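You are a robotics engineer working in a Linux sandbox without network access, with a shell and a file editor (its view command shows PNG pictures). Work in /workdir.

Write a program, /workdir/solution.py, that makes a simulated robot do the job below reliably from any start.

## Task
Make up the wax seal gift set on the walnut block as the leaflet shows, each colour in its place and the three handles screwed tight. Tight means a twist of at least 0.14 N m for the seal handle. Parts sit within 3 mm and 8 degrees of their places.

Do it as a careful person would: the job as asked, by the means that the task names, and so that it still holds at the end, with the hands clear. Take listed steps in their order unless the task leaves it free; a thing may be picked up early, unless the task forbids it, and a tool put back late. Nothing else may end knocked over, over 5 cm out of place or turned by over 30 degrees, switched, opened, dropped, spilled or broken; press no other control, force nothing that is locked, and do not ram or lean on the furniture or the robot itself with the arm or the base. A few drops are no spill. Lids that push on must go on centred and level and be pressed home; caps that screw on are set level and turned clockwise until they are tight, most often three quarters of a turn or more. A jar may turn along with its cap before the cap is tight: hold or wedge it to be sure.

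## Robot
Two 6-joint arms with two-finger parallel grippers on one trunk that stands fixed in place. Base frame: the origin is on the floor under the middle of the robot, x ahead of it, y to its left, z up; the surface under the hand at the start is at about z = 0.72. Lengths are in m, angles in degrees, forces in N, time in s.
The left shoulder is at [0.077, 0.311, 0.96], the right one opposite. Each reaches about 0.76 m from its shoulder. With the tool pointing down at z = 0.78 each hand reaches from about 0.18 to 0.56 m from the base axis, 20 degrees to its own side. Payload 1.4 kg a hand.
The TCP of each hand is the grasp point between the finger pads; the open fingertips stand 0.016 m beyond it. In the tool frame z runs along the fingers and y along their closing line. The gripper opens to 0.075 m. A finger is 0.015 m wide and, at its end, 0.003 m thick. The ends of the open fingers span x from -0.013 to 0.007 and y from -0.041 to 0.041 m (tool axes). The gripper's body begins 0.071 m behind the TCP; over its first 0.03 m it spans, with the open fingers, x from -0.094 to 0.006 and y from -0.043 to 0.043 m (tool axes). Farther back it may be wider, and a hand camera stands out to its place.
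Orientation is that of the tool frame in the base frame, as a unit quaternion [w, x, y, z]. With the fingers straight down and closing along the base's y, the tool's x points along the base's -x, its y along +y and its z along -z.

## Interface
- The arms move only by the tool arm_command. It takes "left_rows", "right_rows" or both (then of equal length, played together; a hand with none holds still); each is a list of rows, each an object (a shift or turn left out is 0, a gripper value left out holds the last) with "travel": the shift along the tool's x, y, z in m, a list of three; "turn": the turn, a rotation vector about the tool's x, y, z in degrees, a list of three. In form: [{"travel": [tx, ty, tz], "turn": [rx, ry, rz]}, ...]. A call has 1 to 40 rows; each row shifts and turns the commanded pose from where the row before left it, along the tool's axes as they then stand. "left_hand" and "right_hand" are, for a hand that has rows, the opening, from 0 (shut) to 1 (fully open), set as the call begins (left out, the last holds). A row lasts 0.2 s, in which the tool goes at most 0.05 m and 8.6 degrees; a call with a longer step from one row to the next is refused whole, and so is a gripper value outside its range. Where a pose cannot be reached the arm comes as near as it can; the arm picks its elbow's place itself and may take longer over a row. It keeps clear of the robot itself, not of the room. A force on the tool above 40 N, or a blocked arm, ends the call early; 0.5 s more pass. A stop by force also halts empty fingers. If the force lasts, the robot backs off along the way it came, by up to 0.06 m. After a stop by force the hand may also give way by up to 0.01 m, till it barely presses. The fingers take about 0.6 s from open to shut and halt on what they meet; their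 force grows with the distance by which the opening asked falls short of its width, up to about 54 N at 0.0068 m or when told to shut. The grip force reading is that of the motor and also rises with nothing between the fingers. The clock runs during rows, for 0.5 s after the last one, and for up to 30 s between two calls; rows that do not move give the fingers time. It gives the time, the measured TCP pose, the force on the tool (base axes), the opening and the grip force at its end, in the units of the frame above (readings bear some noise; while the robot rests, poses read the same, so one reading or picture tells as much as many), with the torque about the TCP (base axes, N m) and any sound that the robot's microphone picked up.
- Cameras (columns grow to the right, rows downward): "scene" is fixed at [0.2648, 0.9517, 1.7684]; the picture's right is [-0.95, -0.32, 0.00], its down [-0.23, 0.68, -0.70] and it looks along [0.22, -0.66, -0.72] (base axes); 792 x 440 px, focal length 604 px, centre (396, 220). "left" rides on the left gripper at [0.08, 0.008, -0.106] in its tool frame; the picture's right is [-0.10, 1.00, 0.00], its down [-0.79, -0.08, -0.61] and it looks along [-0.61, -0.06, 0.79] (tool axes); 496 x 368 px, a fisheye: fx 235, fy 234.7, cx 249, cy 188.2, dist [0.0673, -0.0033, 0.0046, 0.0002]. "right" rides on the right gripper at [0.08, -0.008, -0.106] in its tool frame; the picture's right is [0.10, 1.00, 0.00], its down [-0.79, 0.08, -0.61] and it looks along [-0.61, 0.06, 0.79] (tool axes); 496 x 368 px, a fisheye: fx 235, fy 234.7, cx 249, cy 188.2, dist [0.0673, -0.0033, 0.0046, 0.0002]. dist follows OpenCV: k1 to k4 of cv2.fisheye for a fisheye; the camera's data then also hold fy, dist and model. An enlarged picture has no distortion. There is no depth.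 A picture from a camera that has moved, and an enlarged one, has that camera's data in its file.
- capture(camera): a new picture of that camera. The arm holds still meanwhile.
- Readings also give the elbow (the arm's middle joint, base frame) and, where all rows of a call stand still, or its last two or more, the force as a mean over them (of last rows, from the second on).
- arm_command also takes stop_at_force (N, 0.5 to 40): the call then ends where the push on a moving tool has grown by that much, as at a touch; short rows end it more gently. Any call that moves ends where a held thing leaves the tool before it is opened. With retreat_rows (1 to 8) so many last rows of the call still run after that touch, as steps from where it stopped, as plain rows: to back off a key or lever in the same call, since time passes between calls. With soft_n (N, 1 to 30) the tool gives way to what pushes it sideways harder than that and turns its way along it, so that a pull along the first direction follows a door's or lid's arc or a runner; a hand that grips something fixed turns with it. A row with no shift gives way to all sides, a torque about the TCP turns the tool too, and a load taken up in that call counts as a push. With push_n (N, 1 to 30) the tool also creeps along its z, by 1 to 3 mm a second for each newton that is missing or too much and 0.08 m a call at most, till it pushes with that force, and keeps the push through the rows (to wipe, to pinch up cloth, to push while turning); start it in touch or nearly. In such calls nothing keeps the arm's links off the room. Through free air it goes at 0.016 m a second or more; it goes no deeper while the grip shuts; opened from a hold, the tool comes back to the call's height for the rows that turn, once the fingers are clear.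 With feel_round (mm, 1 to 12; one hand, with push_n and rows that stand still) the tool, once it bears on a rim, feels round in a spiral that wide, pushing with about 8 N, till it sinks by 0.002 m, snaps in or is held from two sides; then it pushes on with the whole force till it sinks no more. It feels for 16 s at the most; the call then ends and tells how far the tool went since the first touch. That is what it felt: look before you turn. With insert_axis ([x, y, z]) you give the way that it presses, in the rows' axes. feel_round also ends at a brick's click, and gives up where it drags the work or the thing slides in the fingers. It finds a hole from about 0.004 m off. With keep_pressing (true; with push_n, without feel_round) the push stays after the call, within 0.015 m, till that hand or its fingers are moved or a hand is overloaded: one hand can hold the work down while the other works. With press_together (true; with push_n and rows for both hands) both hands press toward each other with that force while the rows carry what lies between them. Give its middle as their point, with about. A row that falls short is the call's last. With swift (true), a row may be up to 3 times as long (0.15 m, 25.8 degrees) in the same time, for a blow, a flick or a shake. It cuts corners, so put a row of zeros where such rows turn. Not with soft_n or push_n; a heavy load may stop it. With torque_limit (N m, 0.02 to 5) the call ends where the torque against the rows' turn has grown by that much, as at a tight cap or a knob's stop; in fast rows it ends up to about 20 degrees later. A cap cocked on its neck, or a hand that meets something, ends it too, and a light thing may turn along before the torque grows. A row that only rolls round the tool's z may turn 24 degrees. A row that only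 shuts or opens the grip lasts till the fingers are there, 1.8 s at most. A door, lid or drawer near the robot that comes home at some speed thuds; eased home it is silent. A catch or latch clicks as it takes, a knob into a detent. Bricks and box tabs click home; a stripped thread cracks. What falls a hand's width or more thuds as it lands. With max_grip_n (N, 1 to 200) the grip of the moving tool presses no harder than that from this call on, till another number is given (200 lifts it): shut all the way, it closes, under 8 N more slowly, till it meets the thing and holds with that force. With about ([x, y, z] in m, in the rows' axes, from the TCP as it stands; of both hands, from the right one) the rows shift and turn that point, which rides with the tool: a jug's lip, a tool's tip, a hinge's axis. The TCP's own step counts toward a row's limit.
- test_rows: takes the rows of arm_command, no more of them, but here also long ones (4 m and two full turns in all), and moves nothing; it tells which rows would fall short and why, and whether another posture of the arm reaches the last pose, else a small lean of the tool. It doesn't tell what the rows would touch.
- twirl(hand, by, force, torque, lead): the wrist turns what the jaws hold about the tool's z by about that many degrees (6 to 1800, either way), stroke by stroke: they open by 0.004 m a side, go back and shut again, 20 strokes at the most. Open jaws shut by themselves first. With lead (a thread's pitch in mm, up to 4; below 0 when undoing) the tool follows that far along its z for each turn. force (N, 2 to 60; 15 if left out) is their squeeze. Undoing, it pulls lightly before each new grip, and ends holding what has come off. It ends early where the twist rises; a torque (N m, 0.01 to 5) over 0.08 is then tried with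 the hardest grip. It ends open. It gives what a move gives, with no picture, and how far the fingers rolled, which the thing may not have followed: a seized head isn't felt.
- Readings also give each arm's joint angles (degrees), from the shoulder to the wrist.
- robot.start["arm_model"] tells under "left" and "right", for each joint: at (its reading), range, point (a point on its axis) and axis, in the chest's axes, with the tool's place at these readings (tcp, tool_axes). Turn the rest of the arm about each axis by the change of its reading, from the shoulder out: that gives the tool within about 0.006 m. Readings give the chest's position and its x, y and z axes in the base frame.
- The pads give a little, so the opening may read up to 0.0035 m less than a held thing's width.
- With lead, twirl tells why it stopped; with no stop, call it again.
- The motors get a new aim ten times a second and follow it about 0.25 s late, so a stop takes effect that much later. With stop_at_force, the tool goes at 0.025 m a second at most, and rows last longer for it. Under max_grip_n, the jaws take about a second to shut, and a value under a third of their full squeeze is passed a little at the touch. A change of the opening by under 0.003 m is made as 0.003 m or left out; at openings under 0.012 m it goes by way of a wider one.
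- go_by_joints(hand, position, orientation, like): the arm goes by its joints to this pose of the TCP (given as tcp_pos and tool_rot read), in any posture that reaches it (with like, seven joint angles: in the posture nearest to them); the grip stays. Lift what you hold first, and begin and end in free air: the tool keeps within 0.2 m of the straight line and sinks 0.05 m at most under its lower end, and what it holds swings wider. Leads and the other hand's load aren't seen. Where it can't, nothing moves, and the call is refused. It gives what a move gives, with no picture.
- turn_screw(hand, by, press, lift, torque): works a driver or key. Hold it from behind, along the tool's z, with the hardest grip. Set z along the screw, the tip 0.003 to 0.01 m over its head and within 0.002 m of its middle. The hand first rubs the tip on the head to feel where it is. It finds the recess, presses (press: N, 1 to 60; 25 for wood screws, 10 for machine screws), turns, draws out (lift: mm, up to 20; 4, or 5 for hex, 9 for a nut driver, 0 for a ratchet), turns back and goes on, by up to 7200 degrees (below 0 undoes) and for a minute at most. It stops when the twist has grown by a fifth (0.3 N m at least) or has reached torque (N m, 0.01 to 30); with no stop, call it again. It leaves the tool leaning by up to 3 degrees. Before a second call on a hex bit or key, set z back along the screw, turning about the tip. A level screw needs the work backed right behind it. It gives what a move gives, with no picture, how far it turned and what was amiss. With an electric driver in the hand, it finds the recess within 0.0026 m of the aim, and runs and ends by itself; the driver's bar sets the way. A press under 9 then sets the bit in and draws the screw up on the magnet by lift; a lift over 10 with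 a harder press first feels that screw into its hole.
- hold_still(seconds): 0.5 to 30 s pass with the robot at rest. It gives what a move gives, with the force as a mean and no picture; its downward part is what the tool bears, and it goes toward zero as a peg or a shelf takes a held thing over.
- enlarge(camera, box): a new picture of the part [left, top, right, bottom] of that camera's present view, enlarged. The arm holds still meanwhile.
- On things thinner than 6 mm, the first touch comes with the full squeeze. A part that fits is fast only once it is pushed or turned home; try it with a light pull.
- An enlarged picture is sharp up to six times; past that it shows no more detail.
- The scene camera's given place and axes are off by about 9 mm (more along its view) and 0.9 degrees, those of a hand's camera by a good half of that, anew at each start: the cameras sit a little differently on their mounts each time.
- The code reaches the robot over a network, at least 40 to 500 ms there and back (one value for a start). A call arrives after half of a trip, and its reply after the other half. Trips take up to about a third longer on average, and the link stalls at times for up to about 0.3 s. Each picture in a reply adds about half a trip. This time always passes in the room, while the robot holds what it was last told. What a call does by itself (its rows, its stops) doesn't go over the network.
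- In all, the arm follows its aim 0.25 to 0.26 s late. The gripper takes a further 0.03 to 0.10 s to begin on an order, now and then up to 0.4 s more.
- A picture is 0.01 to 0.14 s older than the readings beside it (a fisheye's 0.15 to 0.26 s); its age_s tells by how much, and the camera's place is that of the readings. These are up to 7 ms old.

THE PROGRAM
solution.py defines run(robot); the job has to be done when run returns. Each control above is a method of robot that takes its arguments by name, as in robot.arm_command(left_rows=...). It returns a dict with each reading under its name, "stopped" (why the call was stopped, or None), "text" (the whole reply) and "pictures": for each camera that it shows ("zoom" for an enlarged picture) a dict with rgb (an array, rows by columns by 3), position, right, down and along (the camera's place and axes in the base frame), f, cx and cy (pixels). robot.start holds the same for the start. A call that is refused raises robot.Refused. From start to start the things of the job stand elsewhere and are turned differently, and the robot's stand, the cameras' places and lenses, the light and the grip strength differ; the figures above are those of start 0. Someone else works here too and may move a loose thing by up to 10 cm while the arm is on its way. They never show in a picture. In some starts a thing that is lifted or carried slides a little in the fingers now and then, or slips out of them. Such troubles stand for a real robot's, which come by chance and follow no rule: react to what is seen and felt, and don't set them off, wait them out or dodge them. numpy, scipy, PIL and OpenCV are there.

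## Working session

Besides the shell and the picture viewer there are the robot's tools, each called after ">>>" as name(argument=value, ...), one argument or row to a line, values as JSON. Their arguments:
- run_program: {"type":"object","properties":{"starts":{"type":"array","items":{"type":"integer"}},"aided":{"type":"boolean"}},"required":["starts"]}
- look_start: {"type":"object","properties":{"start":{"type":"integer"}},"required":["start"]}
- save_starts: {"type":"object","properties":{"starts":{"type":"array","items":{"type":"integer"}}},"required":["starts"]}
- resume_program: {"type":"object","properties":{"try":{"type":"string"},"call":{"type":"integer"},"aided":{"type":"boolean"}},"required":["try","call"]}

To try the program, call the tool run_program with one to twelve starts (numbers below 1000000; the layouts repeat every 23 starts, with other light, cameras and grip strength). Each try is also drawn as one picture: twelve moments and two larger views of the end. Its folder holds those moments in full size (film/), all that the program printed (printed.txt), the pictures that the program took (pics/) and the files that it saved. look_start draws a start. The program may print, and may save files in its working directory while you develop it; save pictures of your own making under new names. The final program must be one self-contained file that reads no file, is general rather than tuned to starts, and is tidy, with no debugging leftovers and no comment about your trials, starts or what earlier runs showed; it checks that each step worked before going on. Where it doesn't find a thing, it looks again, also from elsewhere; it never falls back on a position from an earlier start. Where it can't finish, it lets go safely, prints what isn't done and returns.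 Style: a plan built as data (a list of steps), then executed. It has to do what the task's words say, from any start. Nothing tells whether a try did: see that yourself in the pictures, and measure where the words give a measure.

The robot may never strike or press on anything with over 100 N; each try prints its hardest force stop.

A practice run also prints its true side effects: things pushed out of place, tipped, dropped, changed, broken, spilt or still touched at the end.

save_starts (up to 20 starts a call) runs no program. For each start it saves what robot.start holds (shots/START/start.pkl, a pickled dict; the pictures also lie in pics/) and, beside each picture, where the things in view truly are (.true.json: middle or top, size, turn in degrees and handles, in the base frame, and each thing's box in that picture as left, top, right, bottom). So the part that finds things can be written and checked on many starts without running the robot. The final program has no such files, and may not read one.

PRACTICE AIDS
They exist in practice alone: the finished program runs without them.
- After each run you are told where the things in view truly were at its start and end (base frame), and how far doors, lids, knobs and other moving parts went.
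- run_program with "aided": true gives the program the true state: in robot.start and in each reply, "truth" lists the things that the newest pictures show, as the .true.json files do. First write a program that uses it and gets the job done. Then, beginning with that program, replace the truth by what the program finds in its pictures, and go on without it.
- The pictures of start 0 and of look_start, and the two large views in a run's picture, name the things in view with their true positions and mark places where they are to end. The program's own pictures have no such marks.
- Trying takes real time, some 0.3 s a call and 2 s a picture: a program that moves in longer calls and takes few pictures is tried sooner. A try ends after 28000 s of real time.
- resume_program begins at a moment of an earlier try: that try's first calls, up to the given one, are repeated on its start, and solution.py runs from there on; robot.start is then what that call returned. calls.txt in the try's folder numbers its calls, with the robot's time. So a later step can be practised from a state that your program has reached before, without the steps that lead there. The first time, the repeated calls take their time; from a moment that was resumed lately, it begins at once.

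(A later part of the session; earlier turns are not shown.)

>>> run_program(
  starts=[0,1,2,5],
  aided=true,
)

```text
start 0: the program ran to its end; ended at 1488 s after 659 calls; force stops 2, the hardest at 40 N; side effects: ss teal is still touched; picture: runs/023_start0/film.png
truly, at the start (base frame, m): square seal die middle [0.613, -0.254, 0.741], turned 72.0 degrees; hexagonal seal die middle [0.413, -0.155, 0.741], turned 159.0 degrees; triangular seal die middle [0.627, -0.07, 0.741], turned -99.0 degrees; sealing wax stick middle [0.577, 0.241, 0.736], turned 92.0 degrees; sealing wax stick middle [0.608, 0.33, 0.736], turned 32.0 degrees; sealing wax stick middle [0.516, 0.423, 0.726], turned -143.0 degrees; sealing wax stick middle [0.456, 0.225, 0.736], turned -112.0 degrees; tea light middle [0.399, 0.154, 0.737], turned -70.0 degrees; seal handle middle [0.459, -0.295, 0.741], turned -10.0 degrees; seal handle middle [0.646, -0.311, 0.736], turned 4.0 degrees; seal handle middle [0.503, -0.213, 0.743], turned -177.0 degrees; walnut gift block middle [0.515, 0.025, 0.738], turned -90.0 degrees; seal set kit board middle [0.515, 0.025, 0.732], turned -90.0 degrees
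truly, at the end (base frame, m): square seal die middle [0.551, -0.015, 0.753], turned 90.0 degrees; hexagonal seal die middle [0.551, -0.075, 0.753], turned 89.0 degrees; triangular seal die middle [0.489, -0.015, 0.753], turned -90.0 degrees; sealing wax stick middle [0.516, 0.13, 0.748], turned 90.0 degrees; sealing wax stick middle [0.516, 0.1, 0.748], turned 90.0 degrees; sealing wax stick middle [0.516, 0.07, 0.748], turned -90.0 degrees; sealing wax stick middle [0.516, 0.04, 0.748], turned -90.0 degrees; tea light middle [0.479, -0.072, 0.749], turned 145.0 degrees; seal handle middle [0.551, -0.015, 0.8], turned 171.0 degrees; seal handle middle [0.646, -0.31, 0.736], turned 59.0 degrees; seal handle middle [0.498, -0.2, 0.741], turned 104.0 degrees; walnut gift block middle [0.515, 0.025, 0.738], turned -90.0 degrees; seal set kit board middle [0.515, 0.025, 0.732], turned -90.0 degrees; round stamp middle [0.46, -0.67, 0.736], turned -90.0 degrees; folded blue t-shirt middle [0.29, -0.747, 0.751], turned -89.0 degrees; folded blue t-shirt middle [0.294, -0.754, 0.73], turned -91.0 degrees
Setback on the way to the blue stick in slot 3: not in place: blue stick
Setback on the way to the teal handle tight on the square die: the teal handle has come off
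Setback on the way to the teal handle tight on the square die: there is no way to grip the teal handle
Setback on the way to the teal handle tight on the square die: the teal handle is not seen the same way twice
Setback on the way to the teal handle tight on the square die: the teal handle has come off
dev limit on setbacks

start 1: the program ran to its end; ended at 1024 s after 453 calls; force stops 0; side effects: none; picture: runs/023_start1/film.png
truly, at the start (base frame, m): square seal die middle [0.631, -0.363, 0.732], turned 136.0 degrees; hexagonal seal die middle [0.61, -0.279, 0.741], turned 50.0 degrees; triangular seal die middle [0.489, -0.151, 0.741], turned 179.0 degrees; sealing wax stick middle [0.498, 0.31, 0.736], turned -87.0 degrees; sealing wax stick middle [0.562, 0.378, 0.736], turned -173.0 degrees; sealing wax stick middle [0.442, 0.223, 0.736], turned -170.0 degrees; sealing wax stick middle [0.378, 0.399, 0.727], turned -4.0 degrees; tea light middle [0.546, 0.237, 0.737], turned 45.0 degrees; seal handle middle [0.389, -0.137, 0.738], turned 148.0 degrees; seal handle middle [0.377, -0.281, 0.734], turned -155.0 degrees; seal handle middle [0.499, -0.348, 0.738], turned -130.0 degrees; folded blue t-shirt middle [0.29, -0.747, 0.751], turned -89.0 degrees; round stamp middle [0.46, -0.67, 0.736], turned -90.0 degrees; walnut gift block middle [0.515, 0.025, 0.738], turned -90.0 degrees; seal set kit board middle [0.515, 0.025, 0.732], turned -90.0 degrees; folded blue t-shirt middle [0.294, -0.754, 0.73], turned -91.0 degrees
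truly, at the end (base frame, m): square seal die middle [0.535, -0.008, 0.76], turned 60.0 degrees; hexagonal seal die middle [0.551, -0.075, 0.753], turned 30.0 degrees; triangular seal die middle [0.488, -0.015, 0.753], turned -90.0 degrees; sealing wax stick middle [0.516, 0.131, 0.748], turned -90.0 degrees; sealing wax stick middle [0.516, 0.101, 0.748], turned 90.0 degrees; sealing wax stick middle [0.516, 0.071, 0.748], turned -90.0 degrees; sealing wax stick middle [0.516, 0.041, 0.748], turned -91.0 degrees; tea light middle [0.479, -0.073, 0.749], turned 45.0 degrees; seal handle middle [0.535, -0.008, 0.802], turned 125.0 degrees; seal handle middle [0.376, -0.281, 0.734], turned -155.0 degrees; seal handle middle [0.499, -0.349, 0.737], turned -134.0 degrees; walnut gift block middle [0.515, 0.026, 0.738], turned -90.0 degrees; seal set kit board middle [0.515, 0.025, 0.732], turned -90.0 degrees
truly, parts that move: embossing roller carrier plate slides from 0 (shut) to 250 (open) mm: 0 at the start, 0 to 0 on the way, 0 at the end
Setback on the way to the tea light in the round pocket: the tea light does not go in
Setback on the way to the teal handle tight on the square die: the teal handle has come off
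Setback on the way to the teal handle tight on the square die: the fingers have missed the teal handle
Setback on the way to the teal handle tight on the square die: the teal handle has come off
Setback on the way to the teal handle tight on the square die: the teal handle has slipped
Setback on the way to the teal handle tight on the square die: the teal handle has come off
dev limit on setbacks

start 2: the program ran to its end; ended at 2088 s after 946 calls; force stops 2, the hardest at 40 N; side effects: none; picture: runs/023_start2/film.png
truly, at the start (base frame, m): square seal die middle [0.562, -0.317, 0.732], turned 47.0 degrees; hexagonal seal die middle [0.378, 0.039, 0.732], turned 120.0 degrees; triangular seal die middle [0.404, -0.108, 0.741], turned -34.0 degrees; sealing wax stick middle [0.571, 0.436, 0.736], turned -179.0 degrees; sealing wax stick middle [0.522, 0.311, 0.736], turned -4.0 degrees; sealing wax stick middle [0.633, 0.368, 0.736], turned 178.0 degrees; sealing wax stick middle [0.595, 0.267, 0.736], turned 59.0 degrees; tea light middle [0.453, 0.321, 0.737], turned 14.0 degrees; seal handle middle [0.662, -0.19, 0.735], turned 126.0 degrees; seal handle middle [0.648, -0.296, 0.738], turned -75.0 degrees; seal handle middle [0.441, -0.217, 0.741], turned -113.0 degrees; folded blue t-shirt middle [0.29, -0.697, 0.751], turned -89.0 degrees; round stamp middle [0.46, -0.62, 0.736], turned -90.0 degrees; folded blue t-shirt middle [0.294, -0.704, 0.73], turned -91.0 degrees
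truly, at the end (base frame, m): square seal die middle [0.548, 0.034, 0.76], turned 35.0 degrees; hexagonal seal die middle [0.552, -0.024, 0.753], turned 30.0 degrees; triangular seal die middle [0.488, 0.036, 0.753], turned -90.0 degrees; sealing wax stick middle [0.516, 0.18, 0.748], turned 90.0 degrees; sealing wax stick middle [0.515, 0.151, 0.748], turned -90.0 degrees; sealing wax stick middle [0.516, 0.12, 0.748], turned -90.0 degrees; sealing wax stick middle [0.514, 0.09, 0.748], turned 90.0 degrees; tea light middle [0.479, -0.023, 0.749], turned -126.0 degrees; seal handle middle [0.548, 0.034, 0.807], turned 39.0 degrees; seal handle middle [0.648, -0.296, 0.738], turned -75.0 degrees; seal handle middle [0.441, -0.217, 0.741], turned -113.0 degrees; walnut gift block middle [0.515, 0.075, 0.738], turned -90.0 degrees; seal set kit board middle [0.515, 0.075, 0.732], turned -90.0 degrees; round stamp middle [0.46, -0.62, 0.736], turned -90.0 degrees; seal set leaflet middle [0.803, 0.336, 0.853], turned -93.0 degrees; folded blue t-shirt middle [0.29, -0.697, 0.751], turned -89.0 degrees
truly, parts that move: embossing roller carrier plate slides from 0 (shut) to 250 (open) mm: 0 at the start, 0 to 0 on the way, 0 at the end
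Setback on the way to the blue stick in slot 3: the fingers have missed the blue stick
Setback on the way to the teal handle tight on the square die: the teal handle has come off
Setback on the way to the teal handle tight on the square die: the teal handle has come off
Setback on the way to the teal handle tight on the square die: the teal handle was not found
Setback on the way to the teal handle tight on the square die: the right arm was stopped: stopped in row 6 (right hand): the force on the tool passed its limit at 40 N (the readings are from after the stop); the commanded pose is now the measured one
dev limit on setbacks

start 5: the program ran to its end; ended at 1904 s after 790 calls; force stops 0; side effects: none; picture: runs/023_start5/film.png
truly, at the start (base frame, m): square seal die middle [0.628, -0.286, 0.741], turned -38.0 degrees; hexagonal seal die middle [0.614, -0.364, 0.741], turned -111.0 degrees; triangular seal die middle [0.509, -0.332, 0.741], turned 164.0 degrees; sealing wax stick middle [0.46, 0.315, 0.727], turned -84.0 degrees; sealing wax stick middle [0.594, 0.301, 0.735], turned -53.0 degrees; sealing wax stick middle [0.426, 0.079, 0.736], turned -87.0 degrees; sealing wax stick middle [0.492, 0.213, 0.736], turned -29.0 degrees; tea light middle [0.376, 0.186, 0.728], turned -57.0 degrees; seal handle middle [0.602, -0.296, 0.741], turned -161.0 degrees; seal handle middle [0.389, -0.306, 0.738], turned 119.0 degrees; seal handle middle [0.464, -0.417, 0.741], turned -104.0 degrees; folded blue t-shirt middle [0.29, -0.847, 0.751], turned -89.0 degrees; round stamp middle [0.46, -0.77, 0.736], turned -90.0 degrees; folded blue t-shirt middle [0.294, -0.854, 0.73], turned -91.0 degrees; embossing roller carrier plate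 middle [0.66, 0.715, 0.865], slid to 0.0 (shut 0.0, open 0.25)
truly, at the end (base frame, m): square seal die middle [0.546, -0.119, 0.758], turned 158.0 degrees; hexagonal seal die middle [0.551, -0.175, 0.753], turned -91.0 degrees; triangular seal die middle [0.481, -0.119, 0.753], turned 150.0 degrees; sealing wax stick middle [0.515, 0.03, 0.748], turned -91.0 degrees; sealing wax stick middle [0.517, 0.001, 0.748], turned -90.0 degrees; sealing wax stick middle [0.516, -0.029, 0.748], turned -90.0 degrees; sealing wax stick middle [0.516, -0.059, 0.748], turned -91.0 degrees; tea light middle [0.478, -0.173, 0.749], turned -100.0 degrees; seal handle middle [0.524, -0.154, 0.76], turned -46.0 degrees; seal handle middle [0.587, -0.243, 0.743], turned 30.0 degrees; seal handle middle [0.464, -0.417, 0.741], turned -103.0 degrees; walnut gift block middle [0.515, -0.074, 0.738], turned -90.0 degrees; seal set kit board middle [0.515, -0.075, 0.732], turned -90.0 degrees; forme leaflet middle [0.921, -0.335, 0.853], turned 90.0 degrees
truly, parts that move: embossing roller carrier plate slides from 0 (shut) to 250 (open) mm: 0 at the start, 0 to 0 on the way, 0 at the end
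Setback on the way to the teal handle tight on the square die: the teal handle does not go in
Setback on the way to the teal handle tight on the square die: the teal handle does not get tight
Setback on the way to the teal handle tight on the square die: the teal handle does not get tight
Setback on the way to the teal handle tight on the square die: the teal handle has come off
Setback on the way to the teal handle tight on the square die: the teal handle has come off
Setback on the way to the teal handle tight on the square die: there is no way to grip the teal handle
dev limit on setbacks
```

```bash
cd /workdir/dev; cat vis.py see.py
```

```text
# ---------------------------------------------------------------- pictures

GAMMA = 1.5
TONES = np.float32([[0.3, 2, 0], [0.5, -2, 1.5], [0.2, 0, -1.5]]) / GAMMA

# Where each colour lies in the plane of red over green and green over blue.
PALETTE = {
    "plain": [(0, 0.05), (0.3, 0.4), (0.55, 0.55), (0.62, 0.65), (0.65, 0.3), (1.0, 0.35), (-0.1, 0.15)],
    "red": [(2.1, 0.05), (1.65, 0.05), (1.7, 0.35)],
    "green": [(-1.1, 0.5), (-0.85, 0.45), (-0.58, 0.3), (-0.45, 0.62), (-0.1, 0.65)],
    "blue": [(-0.6, -0.72), (-0.35, -0.45), (-0.05, -0.48)],
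    "purple": [(0.9, -0.85), (0.65, -0.6), (0.95, -0.58)],
    "teal": [(-1.25, 0), (-0.8, 0)],
    "pink": [(1.05, -0.17), (0.8, -0.1)],
    "gold": [(0.5, 1.55), (0.5, 1.1), (0.2, 0.95), (0.8, 1.3), (1.05, 1.9)],
}


@cache
def nearness(colour, faded):
    """A table over the colour plane: 1 where this colour is the nearest by far, 0 where another is.

    A faded colour, as glare leaves it, has only to be told from the plain ones."""
    grid = np.dstack(np.meshgrid(*[np.arange(-2.5, 2.5, 0.05)] * 2))
    own, others = PALETTE[colour], [spot for name in PALETTE if name != colour for spot in PALETTE[name]]
    if faded:
        own, others = np.r_[own, np.array(own[:2]) * 0.5, np.array(own[:1]) * 0.3], PALETTE["plain"] + PALETTE["gold"]
    own, others = (length(grid[:, :, None] - np.array(spots)).min(2) for spots in (own, others))
    return np.clip(0.5 + 2 * (others - own), 0, 1).astype(np.float32)


def sample(image, pixels):
    grid = pixels.astype(np.float32).reshape(len(pixels), -1, 2)
    values = cv2.remap(image, grid, None, cv2.INTER_LINEAR, borderMode=cv2.BORDER_REPLICATE)
    return values.reshape(pixels.shape[:-1] + image.shape[2:])


class View:
    """An enlarged picture. tone holds log brightness, red over green and green over blue."""

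    def __init__(self, picture, pose):
        self.rgb, self.pose = picture["rgb"], pose
        self.f, self.centre = picture["f"], np.array([picture["cx"], picture["cy"]]) - 0.5
        self.light = cv2.GaussianBlur((self.rgb.astype(np.float32) + 15) ** GAMMA, (0, 0), 0.8)
        self.tone = np.log(self.light) @ TONES
        self.outline = cache(self.outline)

    @property
    def eye(self):
        return self.pose[:3, 3]

    def likeness(self, colour, faded=False):
        bright = self.tone[..., 0]
        if colour == "pale":
            return np.clip(2 * (bright - np.percentile(bright, 25) - 0.15), 0, 1)
        if colour == "white":
            tint = length(self.tone[..., 1:] - np.float32([0.1, 0.15]))
            return np.clip(5 * (bright - np.median(bright) - 0.15), 0, 1) * np.clip(2.7 - 9 * tint, 0, 1)
        like = sample(nearness(colour, faded and colour != "gold"), (self.tone[..., 1:] + 2.5) / 0.05)
        glare = (self.rgb[..., 1] > 225) * (self.tone[..., 1] < 0.15) * np.clip(0.5 + 2 * self.tone[..., 2], 0, 1)
        return np.maximum(like, glare) if colour == "gold" else like

    def outline(self, colour):
        """What lies inside the outline of a part of this colour, brass included; a tea light's cup has none of its own."""
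        return None if colour == "white" else np.maximum(self.likeness(colour, faded=True), self.likeness("gold"))

    def pixels(self, points):
        local = (points - self.eye) @ self.pose[:3, :3]
        return local[..., :2] / np.maximum(local[..., 2:], 1e-3) * self.f + self.centre

    def rays(self, pixels):
        flat = (np.asarray(pixels, float) - self.centre) / self.f
        return unit(np.concatenate([flat, np.ones_like(flat[..., :1])], -1) @ self.pose[:3, :3].T)

    def on_level(self, pixels, z):
        rays = self.rays(pixels)
        return self.eye + rays * (z - self.eye[2]) / np.minimum(rays[..., 2:], -1e-3)

    def shows(self, pixels, border=3):
        return ((pixels > border) & (pixels < np.array(self.rgb.shape[1::-1]) - 1 - border)).all(-1)

    def hidden(self, points, things):
        hidden = np.zeros(len(points), bool)
        for shape, T in things:
            back = inv(T)
            hidden |= shape.entry(apply(back, self.eye), apply(back, points)) < 0.99
        return hidden


def edge_marks(view, shape, T, likeness, blockers, span):
    """Looks across every visible edge of a shape for steps in the picture."""
    gap = max(0.6 * MM, 5 * length(T[:3, 3] - view.eye) / view.f)
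    points, along, outline = shape.edges(apply(inv(T), view.eye), gap)
    points, along = apply(T, points), along @ T[:3, :3].T
    pixels = view.pixels(points)
    keep = view.shows(pixels)
    keep[keep] = ~view.hidden(points[keep], blockers)
    if keep.sum() < 12:
        return None
    points, along, outline, pixels = points[keep], along[keep], outline[keep], pixels[keep]
    tangent = unit(view.pixels(points + 1e-4 * along) - pixels)
    normal = tangent[:, ::-1] * [-1, 1]
    steps = np.arange(-np.ceil(span) - 4, np.ceil(span) + 5)
    line = pixels[:, None] + steps[:, None] * normal[:, None]
    light = np.mean([sample(view.light, line + k * tangent[:, None]) for k in (-2, 0, 2)], 0)
    change = length((light[:, 2:] - light[:, :-2]) / cv2.blur(light, (11, 1))[:, 1:-1] @ TONES)
    before, peak, after = change[:, 2:-4], change[:, 3:-3], change[:, 4:-2]
    place = steps[4:-4] + 0.5 * np.clip((before - after) / np.minimum(before - 2 * peak + after, -1e-6), -1, 1)
    weight = (peak >= before) * (peak > after) * peak ** 2 / (peak ** 2 + 0.07 ** 2) * (peak > 0.025)
    if likeness is not None:
        like = sample(likeness, line)
        inside, outside = like[:, 7:-1], like[:, 1:-7]
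        weight = weight * np.where(outline[:, None], np.clip(0.2 + 0.3 * inside + inside - outside, 0.03, 1), 0.7)
    return points, normal, place, weight


def fit(view, shape, T, turns, shifts, blockers, likeness=None, span=12.0, expected=None, pivot=None):
    """Moves a shape till its edges lie on the picture's, and tells what share of them do.

    turns (degrees, about the pivot) and shifts (mm) tell how far it is likely to be from the expected pose:
    one number, one for each axis, or three directions as columns."""
    pivot = shift(shape.middle if pivot is None else pivot)
    expected = (T if expected is None else expected) @ pivot
    turns, shifts = (np.array(v) if np.ndim(v) == 2 else np.eye(3) * v for v in (turns, shifts))
    widths = [span * 0.6 ** i for i in range(12) if span * 0.6 ** i > 1.2] + [1.0, 0.8]
    for width in widths:
        marks = edge_marks(view, shape, T, likeness, blockers, 2.5 * width)
        if marks is None:
            return T, 0.0
        points, normal, place, weight = marks
        local = (points - view.eye) @ view.pose[:3, :3]
        pull = np.c_[normal, -(normal * local[:, :2]).sum(1) / local[:, 2]] * view.f / local[:, 2:]
        pull = pull @ view.pose[:3, :3].T
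        J = np.c_[np.cross(points - (T @ pivot)[:3, 3], pull) @ np.radians(turns), pull @ shifts * MM]
        rotation, travel = offset(T @ pivot, expected)
        home = np.r_[inv(turns) @ rotation, inv(shifts) @ travel / MM]
        step = np.zeros(6)
        for _ in range(4):
            near = weight * np.exp(-0.5 * ((place - (J @ step)[:, None]) / width) ** 2)
            total = near.sum(1) + 1e-9
            trust = total / (total + 0.15) / (2.0 * width) ** 2
            target = (near * place).sum(1) / total
            step = np.linalg.solve(J.T @ (J * trust[:, None]) + np.eye(6), J.T @ (trust * target) + home)
        T = nudged(T @ pivot, turns @ step[:3], shifts @ step[3:] * MM) @ inv(pivot)
    return T, float((weight * np.exp(-0.5 * ((place - (J @ step)[:, None]) / 1.2) ** 2)).max(1).mean())


# ---------------------------------------------------------------- finding things

NEAREST = 0.02


@dataclass(eq=False)
class Sighting:
    part: Part
    pose: np.ndarray
    score: float
    distance: float


def middle_of(part, T):
    return apply(T, part.form.shape.middle)


def nearest_turn(form, goal, T):
    return max(goal @ form.turns, key=lambda G: (G[:3, :3] * T[:3, :3]).sum())


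def attitude(form, up, yaw, middle=(0, 0, 0)):
    """The pose of a part with its middle at a place and one of its directions pointing up."""
    return shift(middle) @ turn(Z * yaw) @ turn(swing(up, Z)) @ shift(-form.shape.middle)


def silhouette(view, things, size=None, corner=0, scale=1):
    mask = np.zeros(size or view.rgb.shape[:2], np.uint8)
    for shape, T in things:
        for solid in shape.solids:
            points = apply(T, solid.corners)
            if ((points - view.eye) @ view.pose[:3, 2]).min() < NEAREST:
                points = apply(T, spread(*solid.ends, 0.01)[0])
                points = points[(points - view.eye) @ view.pose[:3, 2] > NEAREST]
            if len(points):
                pixels = (view.pixels(points) - corner) * scale
                cv2.fillConvexPoly(mask, cv2.convexHull(np.int32(np.rint(8 * pixels))), 1, shift=3)
    return mask.astype(np.float32)


def grown(mask, pixels):
    disc = cv2.getStructuringElement(cv2.MORPH_ELLIPSE, (2 * int(abs(pixels) + 0.5) + 1,) * 2)
    return (cv2.dilate if pixels > 0 else cv2.erode)(mask, disc)


def search_block(view, middle):
    """The poses near a place at which pale pockets in a green frame match the picture best."""
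    step, half, reach = 4, np.array([23, 37]), 85
    pockets, top, border = np.zeros((3, *(2 * half[::-1] + 1)), np.float32)
    for place, outline in POCKETS.values():
        cv2.fillPoly(pockets, [np.int32(8 * ((outline(0) + place) / step + half))], 1, shift=3)
    cv2.fillPoly(top, [np.int32(rectangle(145, 255) / step + half)], 1)
    cv2.polylines(border, [np.int32(rectangle(162, 272) / step + half)], True, 1, 3)
    pattern = np.dstack([pockets / pockets.sum() - (top - pockets) / (top - pockets).sum(), border / border.sum()])
    signs = np.dstack([view.likeness("pale"), view.likeness("green")])
    grid = np.dstack(np.meshgrid(*[np.arange(-reach, reach + 1) * step * MM] * 2, [0]))
    found = []
    for pitch, yaw in product((-6, -3, 0, 3, 6), range(0, 360, 5)):
        T = turn(view.pose[:3, 0] * pitch, view.eye) @ shift(middle) @ turn(Z * yaw)
        pixels = view.pixels(apply(T, grid))
        score = cv2.matchTemplate(sample(signs, pixels) * view.shows(pixels)[..., None], pattern, cv2.TM_CCORR)
        _, best, _, (i, j) = cv2.minMaxLoc(score)
        found.append((best, T @ shift(grid[j + half[1], i + half[0]])))
    return [T for _, T in sorted(found, key=lambda f: -f[0])[:8]]


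def guesses(view, form, spot, evidence, earlier):
    """Poses near a spot at which a part, lying as it did earlier or another way, covers the evidence well."""
    cell, inner, outer = form.shape.radius / 16, 22, 36
    scale, centre = length(spot - view.eye) / view.f / cell, view.pixels(spot)
    pixels = centre + np.dstack(np.meshgrid(*[np.arange(-outer, outer + 1)] * 2)) / scale
    patch = sample(evidence, pixels) * view.shows(pixels, 0)
    sight, tries, kept = unit(spot - view.eye), [], []
    poses = [shift(spot - apply(T, form.shape.middle)) @ T for T in earlier]
    poses += [attitude(form, up, yaw, spot) for up, yaw in product(form.rests + form.leanings, range(0, 360, form.yaw_step))]
    for i, T in enumerate(poses):
        mask = silhouette(view, [(form.skin, T)], (2 * inner + 1,) * 2, centre - inner / scale, scale)
        _, cover, _, place = cv2.minMaxLoc(cv2.matchTemplate(patch, mask, cv2.TM_CCORR))
        tries.append((cover * (1.05 if i < len(earlier) else form.usual(T) ** 0.5), T, place))
    tries.sort(key=lambda t: -t[0])
    for cover, T, place in tries:
        if len(kept) == form.guesses or (kept and cover < 0.7 * tries[0][0]):
            break
        if all(form.apart(T, other) > 20 for other in kept):
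            ray = view.rays(centre + (np.array(place) + inner - outer) / scale)
            kept.append(shift(view.eye + ray * ((spot - view.eye) @ sight) / (ray @ sight) - spot) @ T)
    return kept


def landed(view, part, T):
    """The poses along the line of sight at which a part touches the ground, the nearest to the given one first."""
    sight = unit(middle_of(part, T) - view.eye)
    ahead = FOOTING.landings(apply(T, part.form.shape.surface), sight, np.arange(-80, 80, 0.5) * MM)
    return [shift(sight * d) @ T for d in sorted(ahead, key=abs)] or [T]


def judge(view, part, T, like, clear, blockers):
    """Fits a part to the picture and rates how well its edges, its colour and its footing agree."""
    form, sight = part.form, middle_of(part, T) - view.eye
    distance, sight = length(sight), unit(sight)
    level = np.ptp(SURFACE.heights[SURFACE.cells(apply(T, form.shape.surface))]) < MM
    tilt = 2 if level and form.lean(T) < 1 else 8
    slack = (3 + 25 * distance * length(sight[:2]) / abs(sight[2])) / abs(sight[2])
    span = max(4.0, 3 * MM * view.f / distance)
    T, edges = fit(view, form.shape, T, [tilt, tilt, 8], 2.5 * np.eye(3) + np.outer(sight, sight) * slack / 2,
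                   blockers, view.outline(part.colour), span)
    mask = silhouette(view, [(form.skin, T)])
    beside = grown(mask, span) * (1 - grown(silhouette(view, [(form.shape, T)]), 1)) * (4 if part.colour == "white" else 1)
    covered = (mask * like).sum()
    colour = covered / (covered + (mask * (1 - like) * clear).sum() + (beside * like).sum() + 1)
    whole = min(1, 1.3 * covered / (mask.sum() + 1)) * view.shows(view.pixels(apply(T, form.shape.corners))).mean()
    lacking = landed(view, part, T)[0][:3, 3] - T[:3, 3]
    footing = 0.5 + 0.5 / (1 + (length(lacking) / MM / slack / 2) ** 2)
    footing *= np.interp(form.lean(T), [4, 10], [1, 0.7 if level else 1]) * np.interp(-sight[2], [0.2, 0.4], [0.3, 1])
    T = shift(lacking * np.interp(distance, [0.12, 0.3], [0.5, 1])) @ T
    return Sighting(part, T, edges * colour * np.sqrt(whole) * footing * form.usual(T), distance)


def colour_map(view, colour, faded):
    """How much each pixel looks like a part of this colour, given what of the fixture lies behind it."""
    like = view.likeness(colour, faded)
    if colour == "green":
        rim = silhouette(view, [(Shape(FRAME), HERE)]) * (1 - silhouette(view, [(Shape(BLOCK), HERE)]))
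        return like * (1 - 0.5 * grown(rim, 4))
    if colour == "white":
        return like * (1 - 0.5 * grown(silhouette(view, [(FLOORS, HERE)]), 5))
    if colour == "gold":
        dull = np.clip(6 * (view.tone[..., 2] - 0.3), 0, 1) * (abs(view.tone[..., 1] - 0.35) < 0.3)
        return np.maximum(like, dull * (1 - grown(silhouette(view, [(FIXTURE, HERE)]), 4)))
    return like


def identify(view, parts, spot, like, clear, blockers, earlier):
    """The best account of a patch of colour: one of some parts, as it was seen earlier or in a new pose."""
    earlier = [s for s in earlier if s.part in parts and length(middle_of(s.part, s.pose) - spot) < 0.06
               and silhouette(view, [(s.part.form.shape, s.pose)], (1, 1), view.pixels(spot)).any()]
    starts = [(s.part, s.pose) for s in earlier]
    starts += [(part, T) for part in parts
               for guess in guesses(view, part.form, spot, like - (1 - like) * clear, [s.pose for s in earlier if s.part is part])
               for T in landed(view, part, guess)]
    best = None
    while starts:
        new = max((judge(view, part, T, like, clear, blockers) for part, T in starts), key=lambda s: s.score)
        if best and new.score < best.score + 0.02:
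            break
        best, starts = new, [(new.part, new.pose @ slide) for slide in new.part.form.slides]
    return best


def detect(view, parts, blockers, earlier):
    """The parts that show in a picture."""
    found, blockers = [], list(blockers)
    taken = grown(silhouette(view, blockers), 2)
    for colour in dict.fromkeys(part.colour for part in parts):
        vivid, like = (colour_map(view, colour, faded) * (1 - taken) for faded in (False, True))
        left = grown(grown(np.uint8(vivid > 0.6), -3), 3)
        while left.any():
            _, labels, stats, centres = cv2.connectedComponentsWithStats(left)
            blob = 1 + stats[1:, cv2.CC_STAT_AREA].argmax()
            ray = view.rays(centres[blob])
            distance = min(GROUND.landings((view.eye - 8 * MM * Z)[None], ray, np.arange(0.04, 1, MM)), default=1)
            spot, area = view.eye + distance * ray, stats[blob, cv2.CC_STAT_AREA] * (distance / view.f / MM) ** 2
            fitting = [p for p in parts if p.colour == colour and 0.12 * (p.form.shape.radius / MM) ** 2 < area < 4000]
            on_table = -0.34 < spot[0] < 0.3 and abs(spot[1]) < 0.56
            best = on_table and identify(view, fitting, spot, like, 1 - taken, blockers + [(RAISED, HERE)], earlier)
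            if best and best.score > 0.15:
                found.append(best)
                blockers.append((best.part.form.shape, best.pose))
                mask = grown(silhouette(view, blockers[-1:]), MM * view.f / distance)
                taken, like = np.maximum(taken, mask), like * (1 - mask)
                left = grown(grown(left * np.uint8(1 - mask), -3), 3)
            else:
                left[labels == blob] = 0
    return found


def refit(view, part, T, blockers, turns, shifts, pivot=None, starts=(HERE,)):
    """The pose of a part that is known to be about somewhere, and how well it fits."""
    span, blockers = MM * view.f / length(middle_of(part, T) - view.eye), blockers + [(RAISED, HERE)]

    def best_from(poses, spans):
        return max((fit(view, part.form.shape, P, turns, shifts, blockers, view.outline(part.colour), span * mm, T, pivot)
                    for P, mm in product(poses, spans)), key=lambda f: f[1])

    found, _ = best_from([start @ T for start in starts], (1.5, 4))
    return best_from([found @ slide for slide in [HERE, *part.form.slides]], (1, 2.5))


def astray(view, form, T, goal):
    """How far the corners of a part seem from their places at the most; depth, which shows less well, counts less."""
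    corners = apply(T, form.shape.corners)
    off, sight = corners - apply(nearest_turn(form, goal, T), form.shape.corners), unit(corners - view.eye)
    return length(off - 0.5 * sight * (off * sight).sum(1, keepdims=True)).max()


def localise(view, tool, blockers):
    """The tool's pose as the block in a picture tells it, and how much of the block's top (0 to 1) bears that out."""
    top = ring(np.array(list(product(range(-70, 71, 10), range(-125, 126, 10)))), 0) * MM
    shown = (view.shows(view.pixels(top)) & ~view.hidden(top, blockers)).mean()
    if shown < 0.08:
        return tool, 0.0
    span = MM * view.f / length(view.on_level(view.centre, 0) - view.eye)
    T, score = max((fit(view, FIXTURE, HERE, 0.8, 3, blockers, view.likeness("pale"), max(3, span * mm), pivot=tool[:3, 3])
                    for mm in (1.5, 4)), key=lambda f: f[1])
    return inv(T) @ tool, shown * (score > 0.35)
```

```bash
cd /workdir/dev; cat plan.py job.py tr.py build.py
```

```text
# ---------------------------------------------------------------- planning

MARGINS = (0, 1, 3, 7, 14)
NARROW_GAP = 3 * MM
HOVER = 45 * MM
SET_DOWN = 4.0


def gripper_points():
    """Points on the gripper, their margins' grades, and how far each moves along y with the opening and the grip."""
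    rows = []
    for shape, side in ((FINGERS[-1], -0.5), (FINGERS[1], 0.5), (BODY, 0)):
        grade = 1 + (shape.surface[:, 2] < 4 * MM) + (shape.surface[:, 2] < -25 * MM)
        cells = np.round(shape.surface / np.array([0, 3.5, 7, 18])[grade, None] / MM)
        for i in np.unique(np.c_[cells, grade], axis=0, return_index=True)[1]:
            rows += [(*shape.surface[i], grade[i], side, 0)] + [(*shape.surface[i], 1, 0, side)] * int(grade[i] == 1)
    return np.array(rows)


GRIPPER = gripper_points()


class Obstacles:
    """The things on the table, each layer with a wider margin round them."""

    def __init__(self, things):
        self.relief = Relief(things, GROUND.heights)
        self.layers = np.array([self.relief.widened(mm).heights + mm * MM for mm in MARGINS])

    def touches(self, points, layer, allowed=0.0):
        return (points[..., 2] + allowed < self.layers[(layer, *self.relief.cells(points))]).any(-1)

    def crowding(self, T, opening, width):
        """A cost for tool poses: 0 with ample room, more as the gripper nears things, infinite where it meets them."""
        points = GRIPPER[:, :3] + Y * (np.outer(opening, GRIPPER[:, 4]) + np.outer(width, GRIPPER[:, 5]))[..., None]
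        points = points @ T[:, :3, :3].transpose(0, 2, 1) + T[:, None, :3, 3]
        grade = GRIPPER[:, 3].astype(int)
        near_leaflet = (points[..., 0] - 0.4 * (points[..., 2] - TABLE) - 0.15).max(1).clip(0, 0.1)
        yielding = np.outer((opening - width) * T[:, 2, 1], -GRIPPER[:, 4]).clip(0, 3 * MM)
        return np.where(self.touches(points, 0, 0.5 * MM + yielding), np.inf,
                        3 * self.touches(points, grade) + 0.7 * self.touches(points, grade + 1) + 10 * near_leaflet)

    def effort(self, hand, poses, opening, width):
        """A cost for tool poses that also counts how hard they are to reach."""
        T = poses.reshape(-1, 4, 4)
        opening, width = (np.broadcast_to(v, poses.shape[:-2]).ravel() for v in (opening, width))
        cost = np.full(len(T), np.inf)
        open_to = np.flatnonzero((T[:, 2, :3] @ BODY.corners.T).min(1) + T[:, 2, 3] > TABLE)
        room = np.minimum(hand.room(T[open_to]), hand.room(hovering(T[open_to], HOVER)) + 3)
        open_to, room = open_to[room > 7], room[room > 7]
        cost[open_to] = np.interp(room, [7, 12, 20, 45], [4, 2, 0.6, 0])
        across = -SIDE[hand.name] * apply(inv(hand.base), T[:, :3, 3])[:, 1]
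        cost += T[:, 2, 1] ** 2 + 10 * T[:, 2, 1] ** 4 + np.interp(across, [0.05, 0.15, 0.25], [0, 1, 30])
        for i in np.array_split(open_to, len(open_to) // 500 + 1):
            cost[i] += self.crowding(T[i], opening[i], width[i])
        return cost.reshape(poses.shape[:-2])

    def risk(self, hand, path, opening):
        """A cost for leading the gripper and its load along a path."""
        points = GRIPPER[:, :3] + Y * (opening * GRIPPER[:, 4:5] + hand.width * GRIPPER[:, 5:6])
        if hand.load:
            points = np.r_[points, apply(inv(hand.load.hold), hand.load.part.form.shape.surface)]
        poses = np.array([hand.pose] + [T for A, B in zip([hand.pose] + path, path) for T in between(A, B, 0.01, 3)])
        points = points @ poses[:, :3, :3].transpose(0, 2, 1) + poses[:, None, :3, 3]
        return (10 * self.touches(points, 2) + self.touches(points, 4, -15 * MM)).sum() + 0.05 * len(poses)

    def risk_at(self, T, opening):
        return self.touches(apply(T, GRIPPER[:, :3] + Y * opening * GRIPPER[:, 4:].sum(1, keepdims=True)), 4, -15 * MM)

    def is_free(self, spot, radius):
        low, high = (self.relief.cells(spot + d) for d in (-radius, radius))
        return self.relief.heights[low[0]:high[0], low[1]:high[1]].max() < TABLE + MM


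def hovering(T, height):
    """Tool poses drawn back upward, without moving toward either finger."""
    closing, back = T[..., :3, 1], T.copy()
    back[..., :3, 3] += height * unit(Z - closing * closing[..., 2:])
    return back


@cache
def grips(form):
    """The tool's poses on a part: the ways to hold it, and the ways to take it that lead to them."""
    holds, takes, finger = [], [], FINGERS[1].surface
    for pinch in form.pinches:
        for lean in pinch.angles:
            local = tool_pose([0, 0, 0], 0, lean) @ shift(-PADS if pinch.depth is None else np.array([-0.5, 0, -12.5]) * MM)
            if pinch.depth is not None:
                x, _, z = apply(local, finger).T
                local = shift(-Z * (z[abs(x) < 13 * MM].min() + pinch.depth * MM)) @ local
            width, cost = pinch.width * MM, pinch.cost + (pinch.depth is not None) * ((lean - 15) / 75) ** 2
            ways = [(0, pinch.gap * MM, 0), (0, NARROW_GAP, 0.8)]
            ways += [(skew, NARROW_GAP + abs(skew) / 8 * MM, abs(skew) / 8) for skew in (-24, -12, 12, 24) if pinch.yields]
            for skew, gap, extra in ways:
                askew = turn(X * skew, -Z * (pinch.depth or 0) * MM / 2)
                takes.append((pinch.place @ askew @ local, width + 2 * gap, cost + extra, len(holds)))
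            holds.append((pinch.place @ local, width, cost))
    return [np.array(column) for column in zip(*holds)], [np.array(column) for column in zip(*takes)]


Take = namedtuple("Take", "hand grip hold opening width cost")


class Route:
    """How a part gets to its goal: straight, or by being set down on the table and taken anew."""

    def __init__(self, form, goal, hands, obstacles):
        self.form, self.goal, self.hands, self.obstacles = form, goal, hands, obstacles
        (self.holds, self.widths, self.hold_costs), self.takes = grips(form)

    def placing(self, hand, poses, holds, widths):
        """The cost of each hold on the part at each pose, for each of its turns."""
        tools = poses[..., None, None, :, :] @ self.form.turns[:, None] @ holds
        return self.obstacles.effort(hand, tools, widths + 2 * NARROW_GAP, widths)

    @cached_property
    def stops(self):
        """Poses in which to let go over free spots of the table; the first of each row is where the part settles."""
        form, stops = self.form, []
        for y in (-0.28, -0.14, 0, 0.14, 0.28):
            spots = [apply(self.hands[0].base, [x, y + aside, 0]) for x in (0.36, 0.32, 0.28) for aside in (0, 0.04, -0.04)]
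            spot = next((s for s in spots if self.obstacles.is_free(s, form.shape.radius + 0.025)), None)
            for up, yaw in product(form.rests[:form.stable] if spot is not None else [], range(0, 360, 20)):
                T = attitude(form, up, yaw, spot)
                if all(form.apart(T, row[0]) > 5 or length(T[:2, 3] - row[0][:2, 3]) > 0.1 for row in stops[-36:]):
                    row = [T @ turn(tip * (up is form.rests[0]), form.shape.middle) for tip in [0 * X] + form.tips]
                    stops.append([shift(Z * (TABLE + (3 if i else 0.5) * MM - apply(P, form.shape.corners)[:, 2].min())) @ P
                                  for i, P in enumerate(row)])
        return np.array(stops).reshape(-1, 1 + len(form.tips), 4, 4)

    def letting_go(self, hand, holds, widths):
        tipped = (np.arange(self.stops.shape[1]) > 0)[:, None, None]
        return self.placing(hand, self.stops, holds, widths) + tipped + SET_DOWN

    @cached_property
    def direct(self):
        return {hand: self.placing(hand, self.goal, self.holds, self.widths).min(0) for hand in self.hands}

    @cached_property
    def onward(self):
        """The cost that remains from each hold, and from each stop."""
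        letting = {hand: self.letting_go(hand, self.holds, self.widths).min(2) for hand in self.hands}
        from_hold = dict(self.direct)
        for _ in range(3):
            from_stop = np.min([(letting[hand][:, 0] - SET_DOWN + self.hold_costs + from_hold[hand]).min(1)
                                for hand in self.hands], 0)
            for hand in self.hands:
                by_stop = (letting[hand].min(1) + from_stop[:, None]).min(0, initial=np.inf)
                from_hold[hand] = np.minimum(self.direct[hand], by_stop)
        return from_hold, from_stop

    def take(self, T, surcharge):
        """The best way to take the part where it lies. surcharge adds to the cost of a hand's poses."""
        poses, openings, costs, hold = self.takes
        on_part = self.form.turns[:, None] @ poses
        taking = {hand: self.obstacles.effort(hand, T @ on_part, openings, self.widths[hold]) + costs
                  + surcharge(hand, T @ on_part) for hand in self.hands}

        def best(remaining):
            hand = min(self.hands, key=lambda h: (taking[h] + remaining[h][hold]).min())
            total = taking[hand] + remaining[hand][hold]
            k, i = np.unravel_index(total.argmin(), total.shape)
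            return Take(hand, on_part[k, i], self.form.turns[k] @ self.holds[hold[i]], openings[i], self.widths[hold[i]], total[k, i])

        take = best(self.direct)
        return take if take.cost < SET_DOWN + 1.5 else best(self.onward[0])

    def put(self, hand, hold, width, anywhere=False):
        """Where to bring the part as it is held: a pose or None, and whether that is the goal."""
        holds, widths = hold[None], np.array([width])
        at_goal = self.placing(hand, shift(3 * MM * Z) @ self.goal, holds, widths)[:, 0] + (np.inf if anywhere else 0)
        best = at_goal.min(), self.goal @ self.form.turns[at_goal.argmin()], True
        if best[0] > SET_DOWN + 1 and len(self.stops):
            total = self.letting_go(hand, holds, widths)[..., 0] + self.onward[1].clip(0, 50)[:, None, None]
            stop, tip, k = np.unravel_index(total.argmin(), total.shape)
            best = min(best, (total.min(), self.stops[stop, tip] @ self.form.turns[k], False), key=lambda b: b[0])
        return best[1] if best[0] < np.inf else None, best[2]


# ---------------------------------------------------------------- the job

Step = namedtuple("Step", "aim action arguments", defaults=[()])

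STICKS = {"red stick": "slot 1", "green stick": "slot 2", "blue stick": "slot 3", "purple stick": "slot 4"}
LIGHT = {"tea light": "round pocket"}
DIES = {f"{shape} die": f"{shape} pocket" for shape in ("square", "hexagonal", "triangular")}
SEALS = {"teal handle": "square die", "pink handle": "hexagonal die", "yellow handle": "triangular die"}

PLAN = [
    Step("the block found", Bench.find_block),
    Step("the table looked over", Bench.survey),
    *[Step(f"the {name} in {slot}", Bench.lay, (name, slot)) for name, slot in STICKS.items()],
    Step("the sticks checked", Bench.check, (*STICKS,)),
    *[Step(f"the {name} in the {pocket}", Bench.lay, (name, pocket)) for name, pocket in {**LIGHT, **DIES}.items()],
    Step("the tea light and the dies checked", Bench.check, (*LIGHT, *DIES)),
    *[Step(f"the {name} tight on the {die}", Bench.screw_on, (name, die)) for name, die in SEALS.items()],
    Step("the whole set checked", Bench.check, (*PARTS,)),
]
TRIES = 6


def attempt(bench, step, troubles):
    try:
        step.action(bench, *step.arguments)
        return True
    except troubles as trouble:
        print(f"Setback on the way to {step.aim}: {trouble}")
        with suppress(*troubles):
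            bench.recover()
        return False


def run(robot):
    """Always does the first step that is still open; a part that comes loose opens its steps again."""
    bench, troubles = Bench(robot), (Setback, robot.Refused)
    done, tries = set(), dict.fromkeys(PLAN, TRIES)
    while step := next((s for s in (PLAN if PLAN[0] in done else PLAN[:1]) if s not in done and tries[s]), None):
        tries[step] -= 1
        worked = attempt(bench, step, troubles)
        done = {s for s in done if bench.upset.isdisjoint(s.arguments)} | ({step} if worked else set())
        bench.upset.clear()
    for hand in bench.hands:
        with suppress(*troubles):
            if hand.anchors:
                bench.park(hand)
    for step in PLAN:
        if step not in done:
            print(f"Not done: {step.aim}")


# ---- development tracing
import pickle, time, base64, traceback
np.set_printoptions(precision=1, suppress=True, linewidth=250)
_T = dict(calls=0, t=0, truth=None, views=[], marks=[], f=open("trace.txt", "w", buffering=1), t0=time.process_time())
def note(*a): print("%3d %4.0f" % (_T["calls"], _T["t"]), *a, file=_T["f"])
def _p(T): return "%s r%s" % (T[:3, 3] * 1000, turn_of(T))
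class Recorder:
    def __init__(s, robot):
        s.robot, s.start, s.Refused = robot, robot.start, robot.Refused
        if RESUME:
            s.start = s.hold_still(seconds=.5)
            s.start["pictures"] = {n: s.capture(camera=n)["pictures"][n] for n in SIDE}
    def __getattr__(s, k):
        def call(**a):
            r = getattr(s.robot, k)(**a); _T["calls"] += 1; _T["t"] = r.get("time_s", _T["t"])
            if "truth" in r: _T["truth"] = [t for t in r["truth"] if "size" in t]
            if k == "arm_command":
                h = "left" if "left_rows" in a else "right"; F = np.array(r[h + "_contact_force"])
                odd = [l for l in r["text"].split("\n") if ":" not in l[:26] or any(w in l.lower() for w in ("sound", "hear", "short", "reach"))]
                odd = [l for l in odd if l.strip() and "joints allow" not in l]
                if r["stopped"] or odd or length(F) > 12: note("  !", h, "F", F, r["stopped"] or "", " | ".join(odd)[:260])
            return r
        return call
def _wrap(cls, name, after=None, before=None):
    f = getattr(cls, name)
    def g(self, *a, **k):
        b = before(self, *a, **k) if before else None
        r = f(self, *a, **k)
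        if after: after(r, b, self, *a, **k)
        return r
    setattr(cls, name, g)
def _view(v, b, h, window):
    v.rec = dict(call=_T["calls"], hand=h.name, window=list(window), pose=v.pose, f=v.f, centre=v.centre, items=[], truth=_T["truth"], reading=h.reading, base=h.base, bias=h.bias, mount=h.mount, width=h.width, joints=h.read("joint angles"), error=h.error, load=h.load and (h.load.part.name, h.load.hold))
    _T["views"].append(v.rec)
_wrap(Hand, "enlarge", _view)
_wrap(Hand, "calibrate", lambda r, b, h: note("calibrate", h.name, r, _p(inv(b) @ h.mount)), lambda h: h.mount)
_localise, _fit = localise, fit
def fit(*a, **k):
    r = _fit(*a, **k); _T["q"] = max(_T.get("q", 0), r[1]); return r
def localise(view, tool, blockers):
    _T["q"] = 0; T, shown = _localise(view, tool, blockers); r, p = offset(tool, T)
    if _T["q"]: note("   loc q%.2f shown%.2f" % (_T["q"], shown), r, p * 1000)
    view.rec["loc"], view.rec["shown"], view.rec["blockers"] = _T["q"], shown, len(blockers)
    if shown: view.rec["pose"] = T @ view.rec["mount"]
    return T, shown
def _learnt(r, b, h, tool, anchor):
    if len(h.anchors) > b[0]: note("   anchor", h.name, len(h.anchors), "innov", b[1][0], b[1][1] * 1000, "bias", h.bias, "base", inv(h.base)[:3, 3] * 1000)
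_wrap(Hand, "correct", _learnt, lambda h, tool, anchor: (len(h.anchors), offset(h.reckoned(), tool)))
_detect = detect
def detect(view, *a):
    S = _detect(view, *a); view.rec["items"] += [(s.part.name, s.pose, s.score) for s in S]
    note("   see", "; ".join("%s %.2f %s t%.0f" % (s.part.name[:9], s.score, (middle_of(s.part, s.pose) * 1000).round().astype(int), angle(s.pose[:3, 2], Z)) + (" " + _near(s.part, s.pose)) * bool(s.distance < .3 and s.score > .4) for s in S))
    return S
_refit, _astray = refit, astray
def refit(view, part, T, *a, **k):
    r = _refit(view, part, T, *a, **k)
    view.rec["items"].append((part.name, *r)); d = offset(T @ shift(part.form.shape.middle), r[0] @ shift(part.form.shape.middle))
    note("   fit", part.name, "q%.2f" % r[1], "at", r[0][:3, 3] * 1000, "t%.1f" % angle(r[0][:3, 2], Z), "moved", d[0], d[1] * 1000, _near(part, r[0]))
    return r
def astray(*a):
    r = _T["astray"] = _astray(*a); return r
def _near(part, T):
    if not _T["truth"]: return ""
    B = [t for v in _T["views"] for t in v["truth"] or [] if "walnut" in t["name"]]
    if not B: return ""
    o = np.array(B[0]["centre"]) + [0, 0, .01]; c = middle_of(part, T)
    t = min([t for t in _T["truth"] if part.name.split()[-1] in t["name"]], key=lambda t: length(t["centre"] - o - c), default=None)
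    return "" if t is None else "TRUE%s t%s" % (((t["centre"] - o - c) * 1000).round().astype(int), t["tilt"])
def _take(k, b, R, T, sur):
    G = T @ k.grip; note(" take", k.hand.name, "cost %.1f w%.0f open%.0f lean%.0f roll%.0f skew%.0f room%.0f" % (k.cost, k.width * 1000, k.opening * 1000, angle(G[:3, 2], -Z), angle(G[:3, 1], Z) - 90, length(offset(k.grip, k.hold)[0]), k.hand.room(G)))
_wrap(Route, "take", _take)
_wrap(Route, "put", lambda r, *a, **k: note(" put", r[1], r[0] is not None and _p(r[0])))
_wrap(Hand, "shut", lambda r, b, h, f: note("  shut w%.1f g%s" % (h.width * 1000, h.read("finger_force")), "F", h.read("contact_force")))
_wrap(Bench, "sits", lambda r, b, s, v, h, n: note(" sits", n, r, "%.1f" % (_T.get("astray", 0) * 1000)))
_wrap(Bench, "stroke", lambda r, b, s, n: note(" stroke", r[0].name, len(r[1]) * 6, "lean%.0f" % angle(r[1][0][:3, 2], -Z)))
_wrap(Bench, "examine", lambda r, b, s, h, *a: note("  gap %.1f astray %.1f" % (r[1] * 1000, r[0] * 1000), "F", h.read("contact_force"), "M", h.read("wrist_torque")))
_wrap(Hand, "follow", lambda r, b, h, poses, *a, **k: k.get("pressing") and note("  pressed", offset(poses[-1], h.pose)[1] * 1000, offset(poses[-1], h.pose)[0], "F", h.read("contact_force"), "M", h.read("wrist_torque"), "w%.1f" % (h.width * 1000)))
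_wrap(Bench, "recover", None, lambda s: note("RECOVER"))
_init = Setback.__init__
def _said(s, *a):
    note("SETBACK", *a); _init(s, *a); _T["setbacks"] = _T.get("setbacks", 0) + 1
    if _T["setbacks"] > LIMIT: raise _Enough
class _Enough(BaseException): pass
Setback.__init__ = _said
def _state(b):
    return dict(hands=[dict(mount=h.mount, base=h.base, error=h.error, bias=h.bias, doubt=h.doubt, aim=h.aim, anchors=list(h.anchors), parked=h.parked) for h in b.hands], sightings=[(s.part.name, s.pose, s.score, s.distance) for s in b.sightings], placed=dict(b.placed))
_attempt = attempt
def attempt(bench, step, *a, **k):
    i = PLAN.index(step)
    if RESUME:
        S = pickle.loads(base64.b64decode(RESUME))
        if i < S["step"] and not _T.get("resumed"): return True
        if i == S["step"] and not _T.get("resumed"):
            _T["resumed"] = True; _T["calls"] += S["call"]
            for h, d in zip(bench.hands, S["hands"]): h.__dict__.update(d)
            bench.sightings = [Sighting(PARTS[n], *r) for n, *r in S["sightings"]]; bench.placed = S["placed"]
    if STEPS and i not in STEPS: return True
    note("STEP", i, step.aim, "cpu %.0f" % (time.process_time() - _T["t0"])); _T["marks"].append(dict(_state(bench), step=i, call=_T["calls"]))
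    return _attempt(bench, step, *a, **k)
_run = run
def run(robot):
    try: _run(Recorder(robot))
    except _Enough: print("dev limit on setbacks")
    except Exception: note("CRASH", traceback.format_exc()); raise
    finally:
        note("END cpu %.0f" % (time.process_time() - _T["t0"])); pickle.dump(dict(views=_T["views"], marks=_T["marks"]), open("log.pkl", "wb"))
"""build.py [final | steps=0,1,5 | resume=RUN,START,STEP]"""
import sys,glob,pickle,base64
A=dict(a.split('=') if '=' in a else (a,1) for a in sys.argv[1:])
s=''.join(open(f'/workdir/dev/{f}.py').read() for f in 'geo vis things hand see plan work job'.split())
if 'final' not in A:
    R=''
    if 'resume' in A:
        run,start,step=map(int,A['resume'].split(',')); d=glob.glob(f'/workdir/runs/{run:03d}_start{start}')[0]
        m=[m for m in pickle.load(open(d+'/log.pkl','rb'))['marks'] if m['step']==step][0]; R=base64.b64encode(pickle.dumps(m)).decode(); print(d.split('/')[-1],'call',m['call'])
    s+='\nLIMIT=%s'%A.get('limit',4)+'\nRESUME=%r\nSTEPS=%r\n'%(R,[int(x) for x in A['steps'].split(',')] if 'steps' in A else None)+open('/workdir/dev/tr.py').read()
open('/workdir/solution.py','w').write(s); compile(s,'s','exec')
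```

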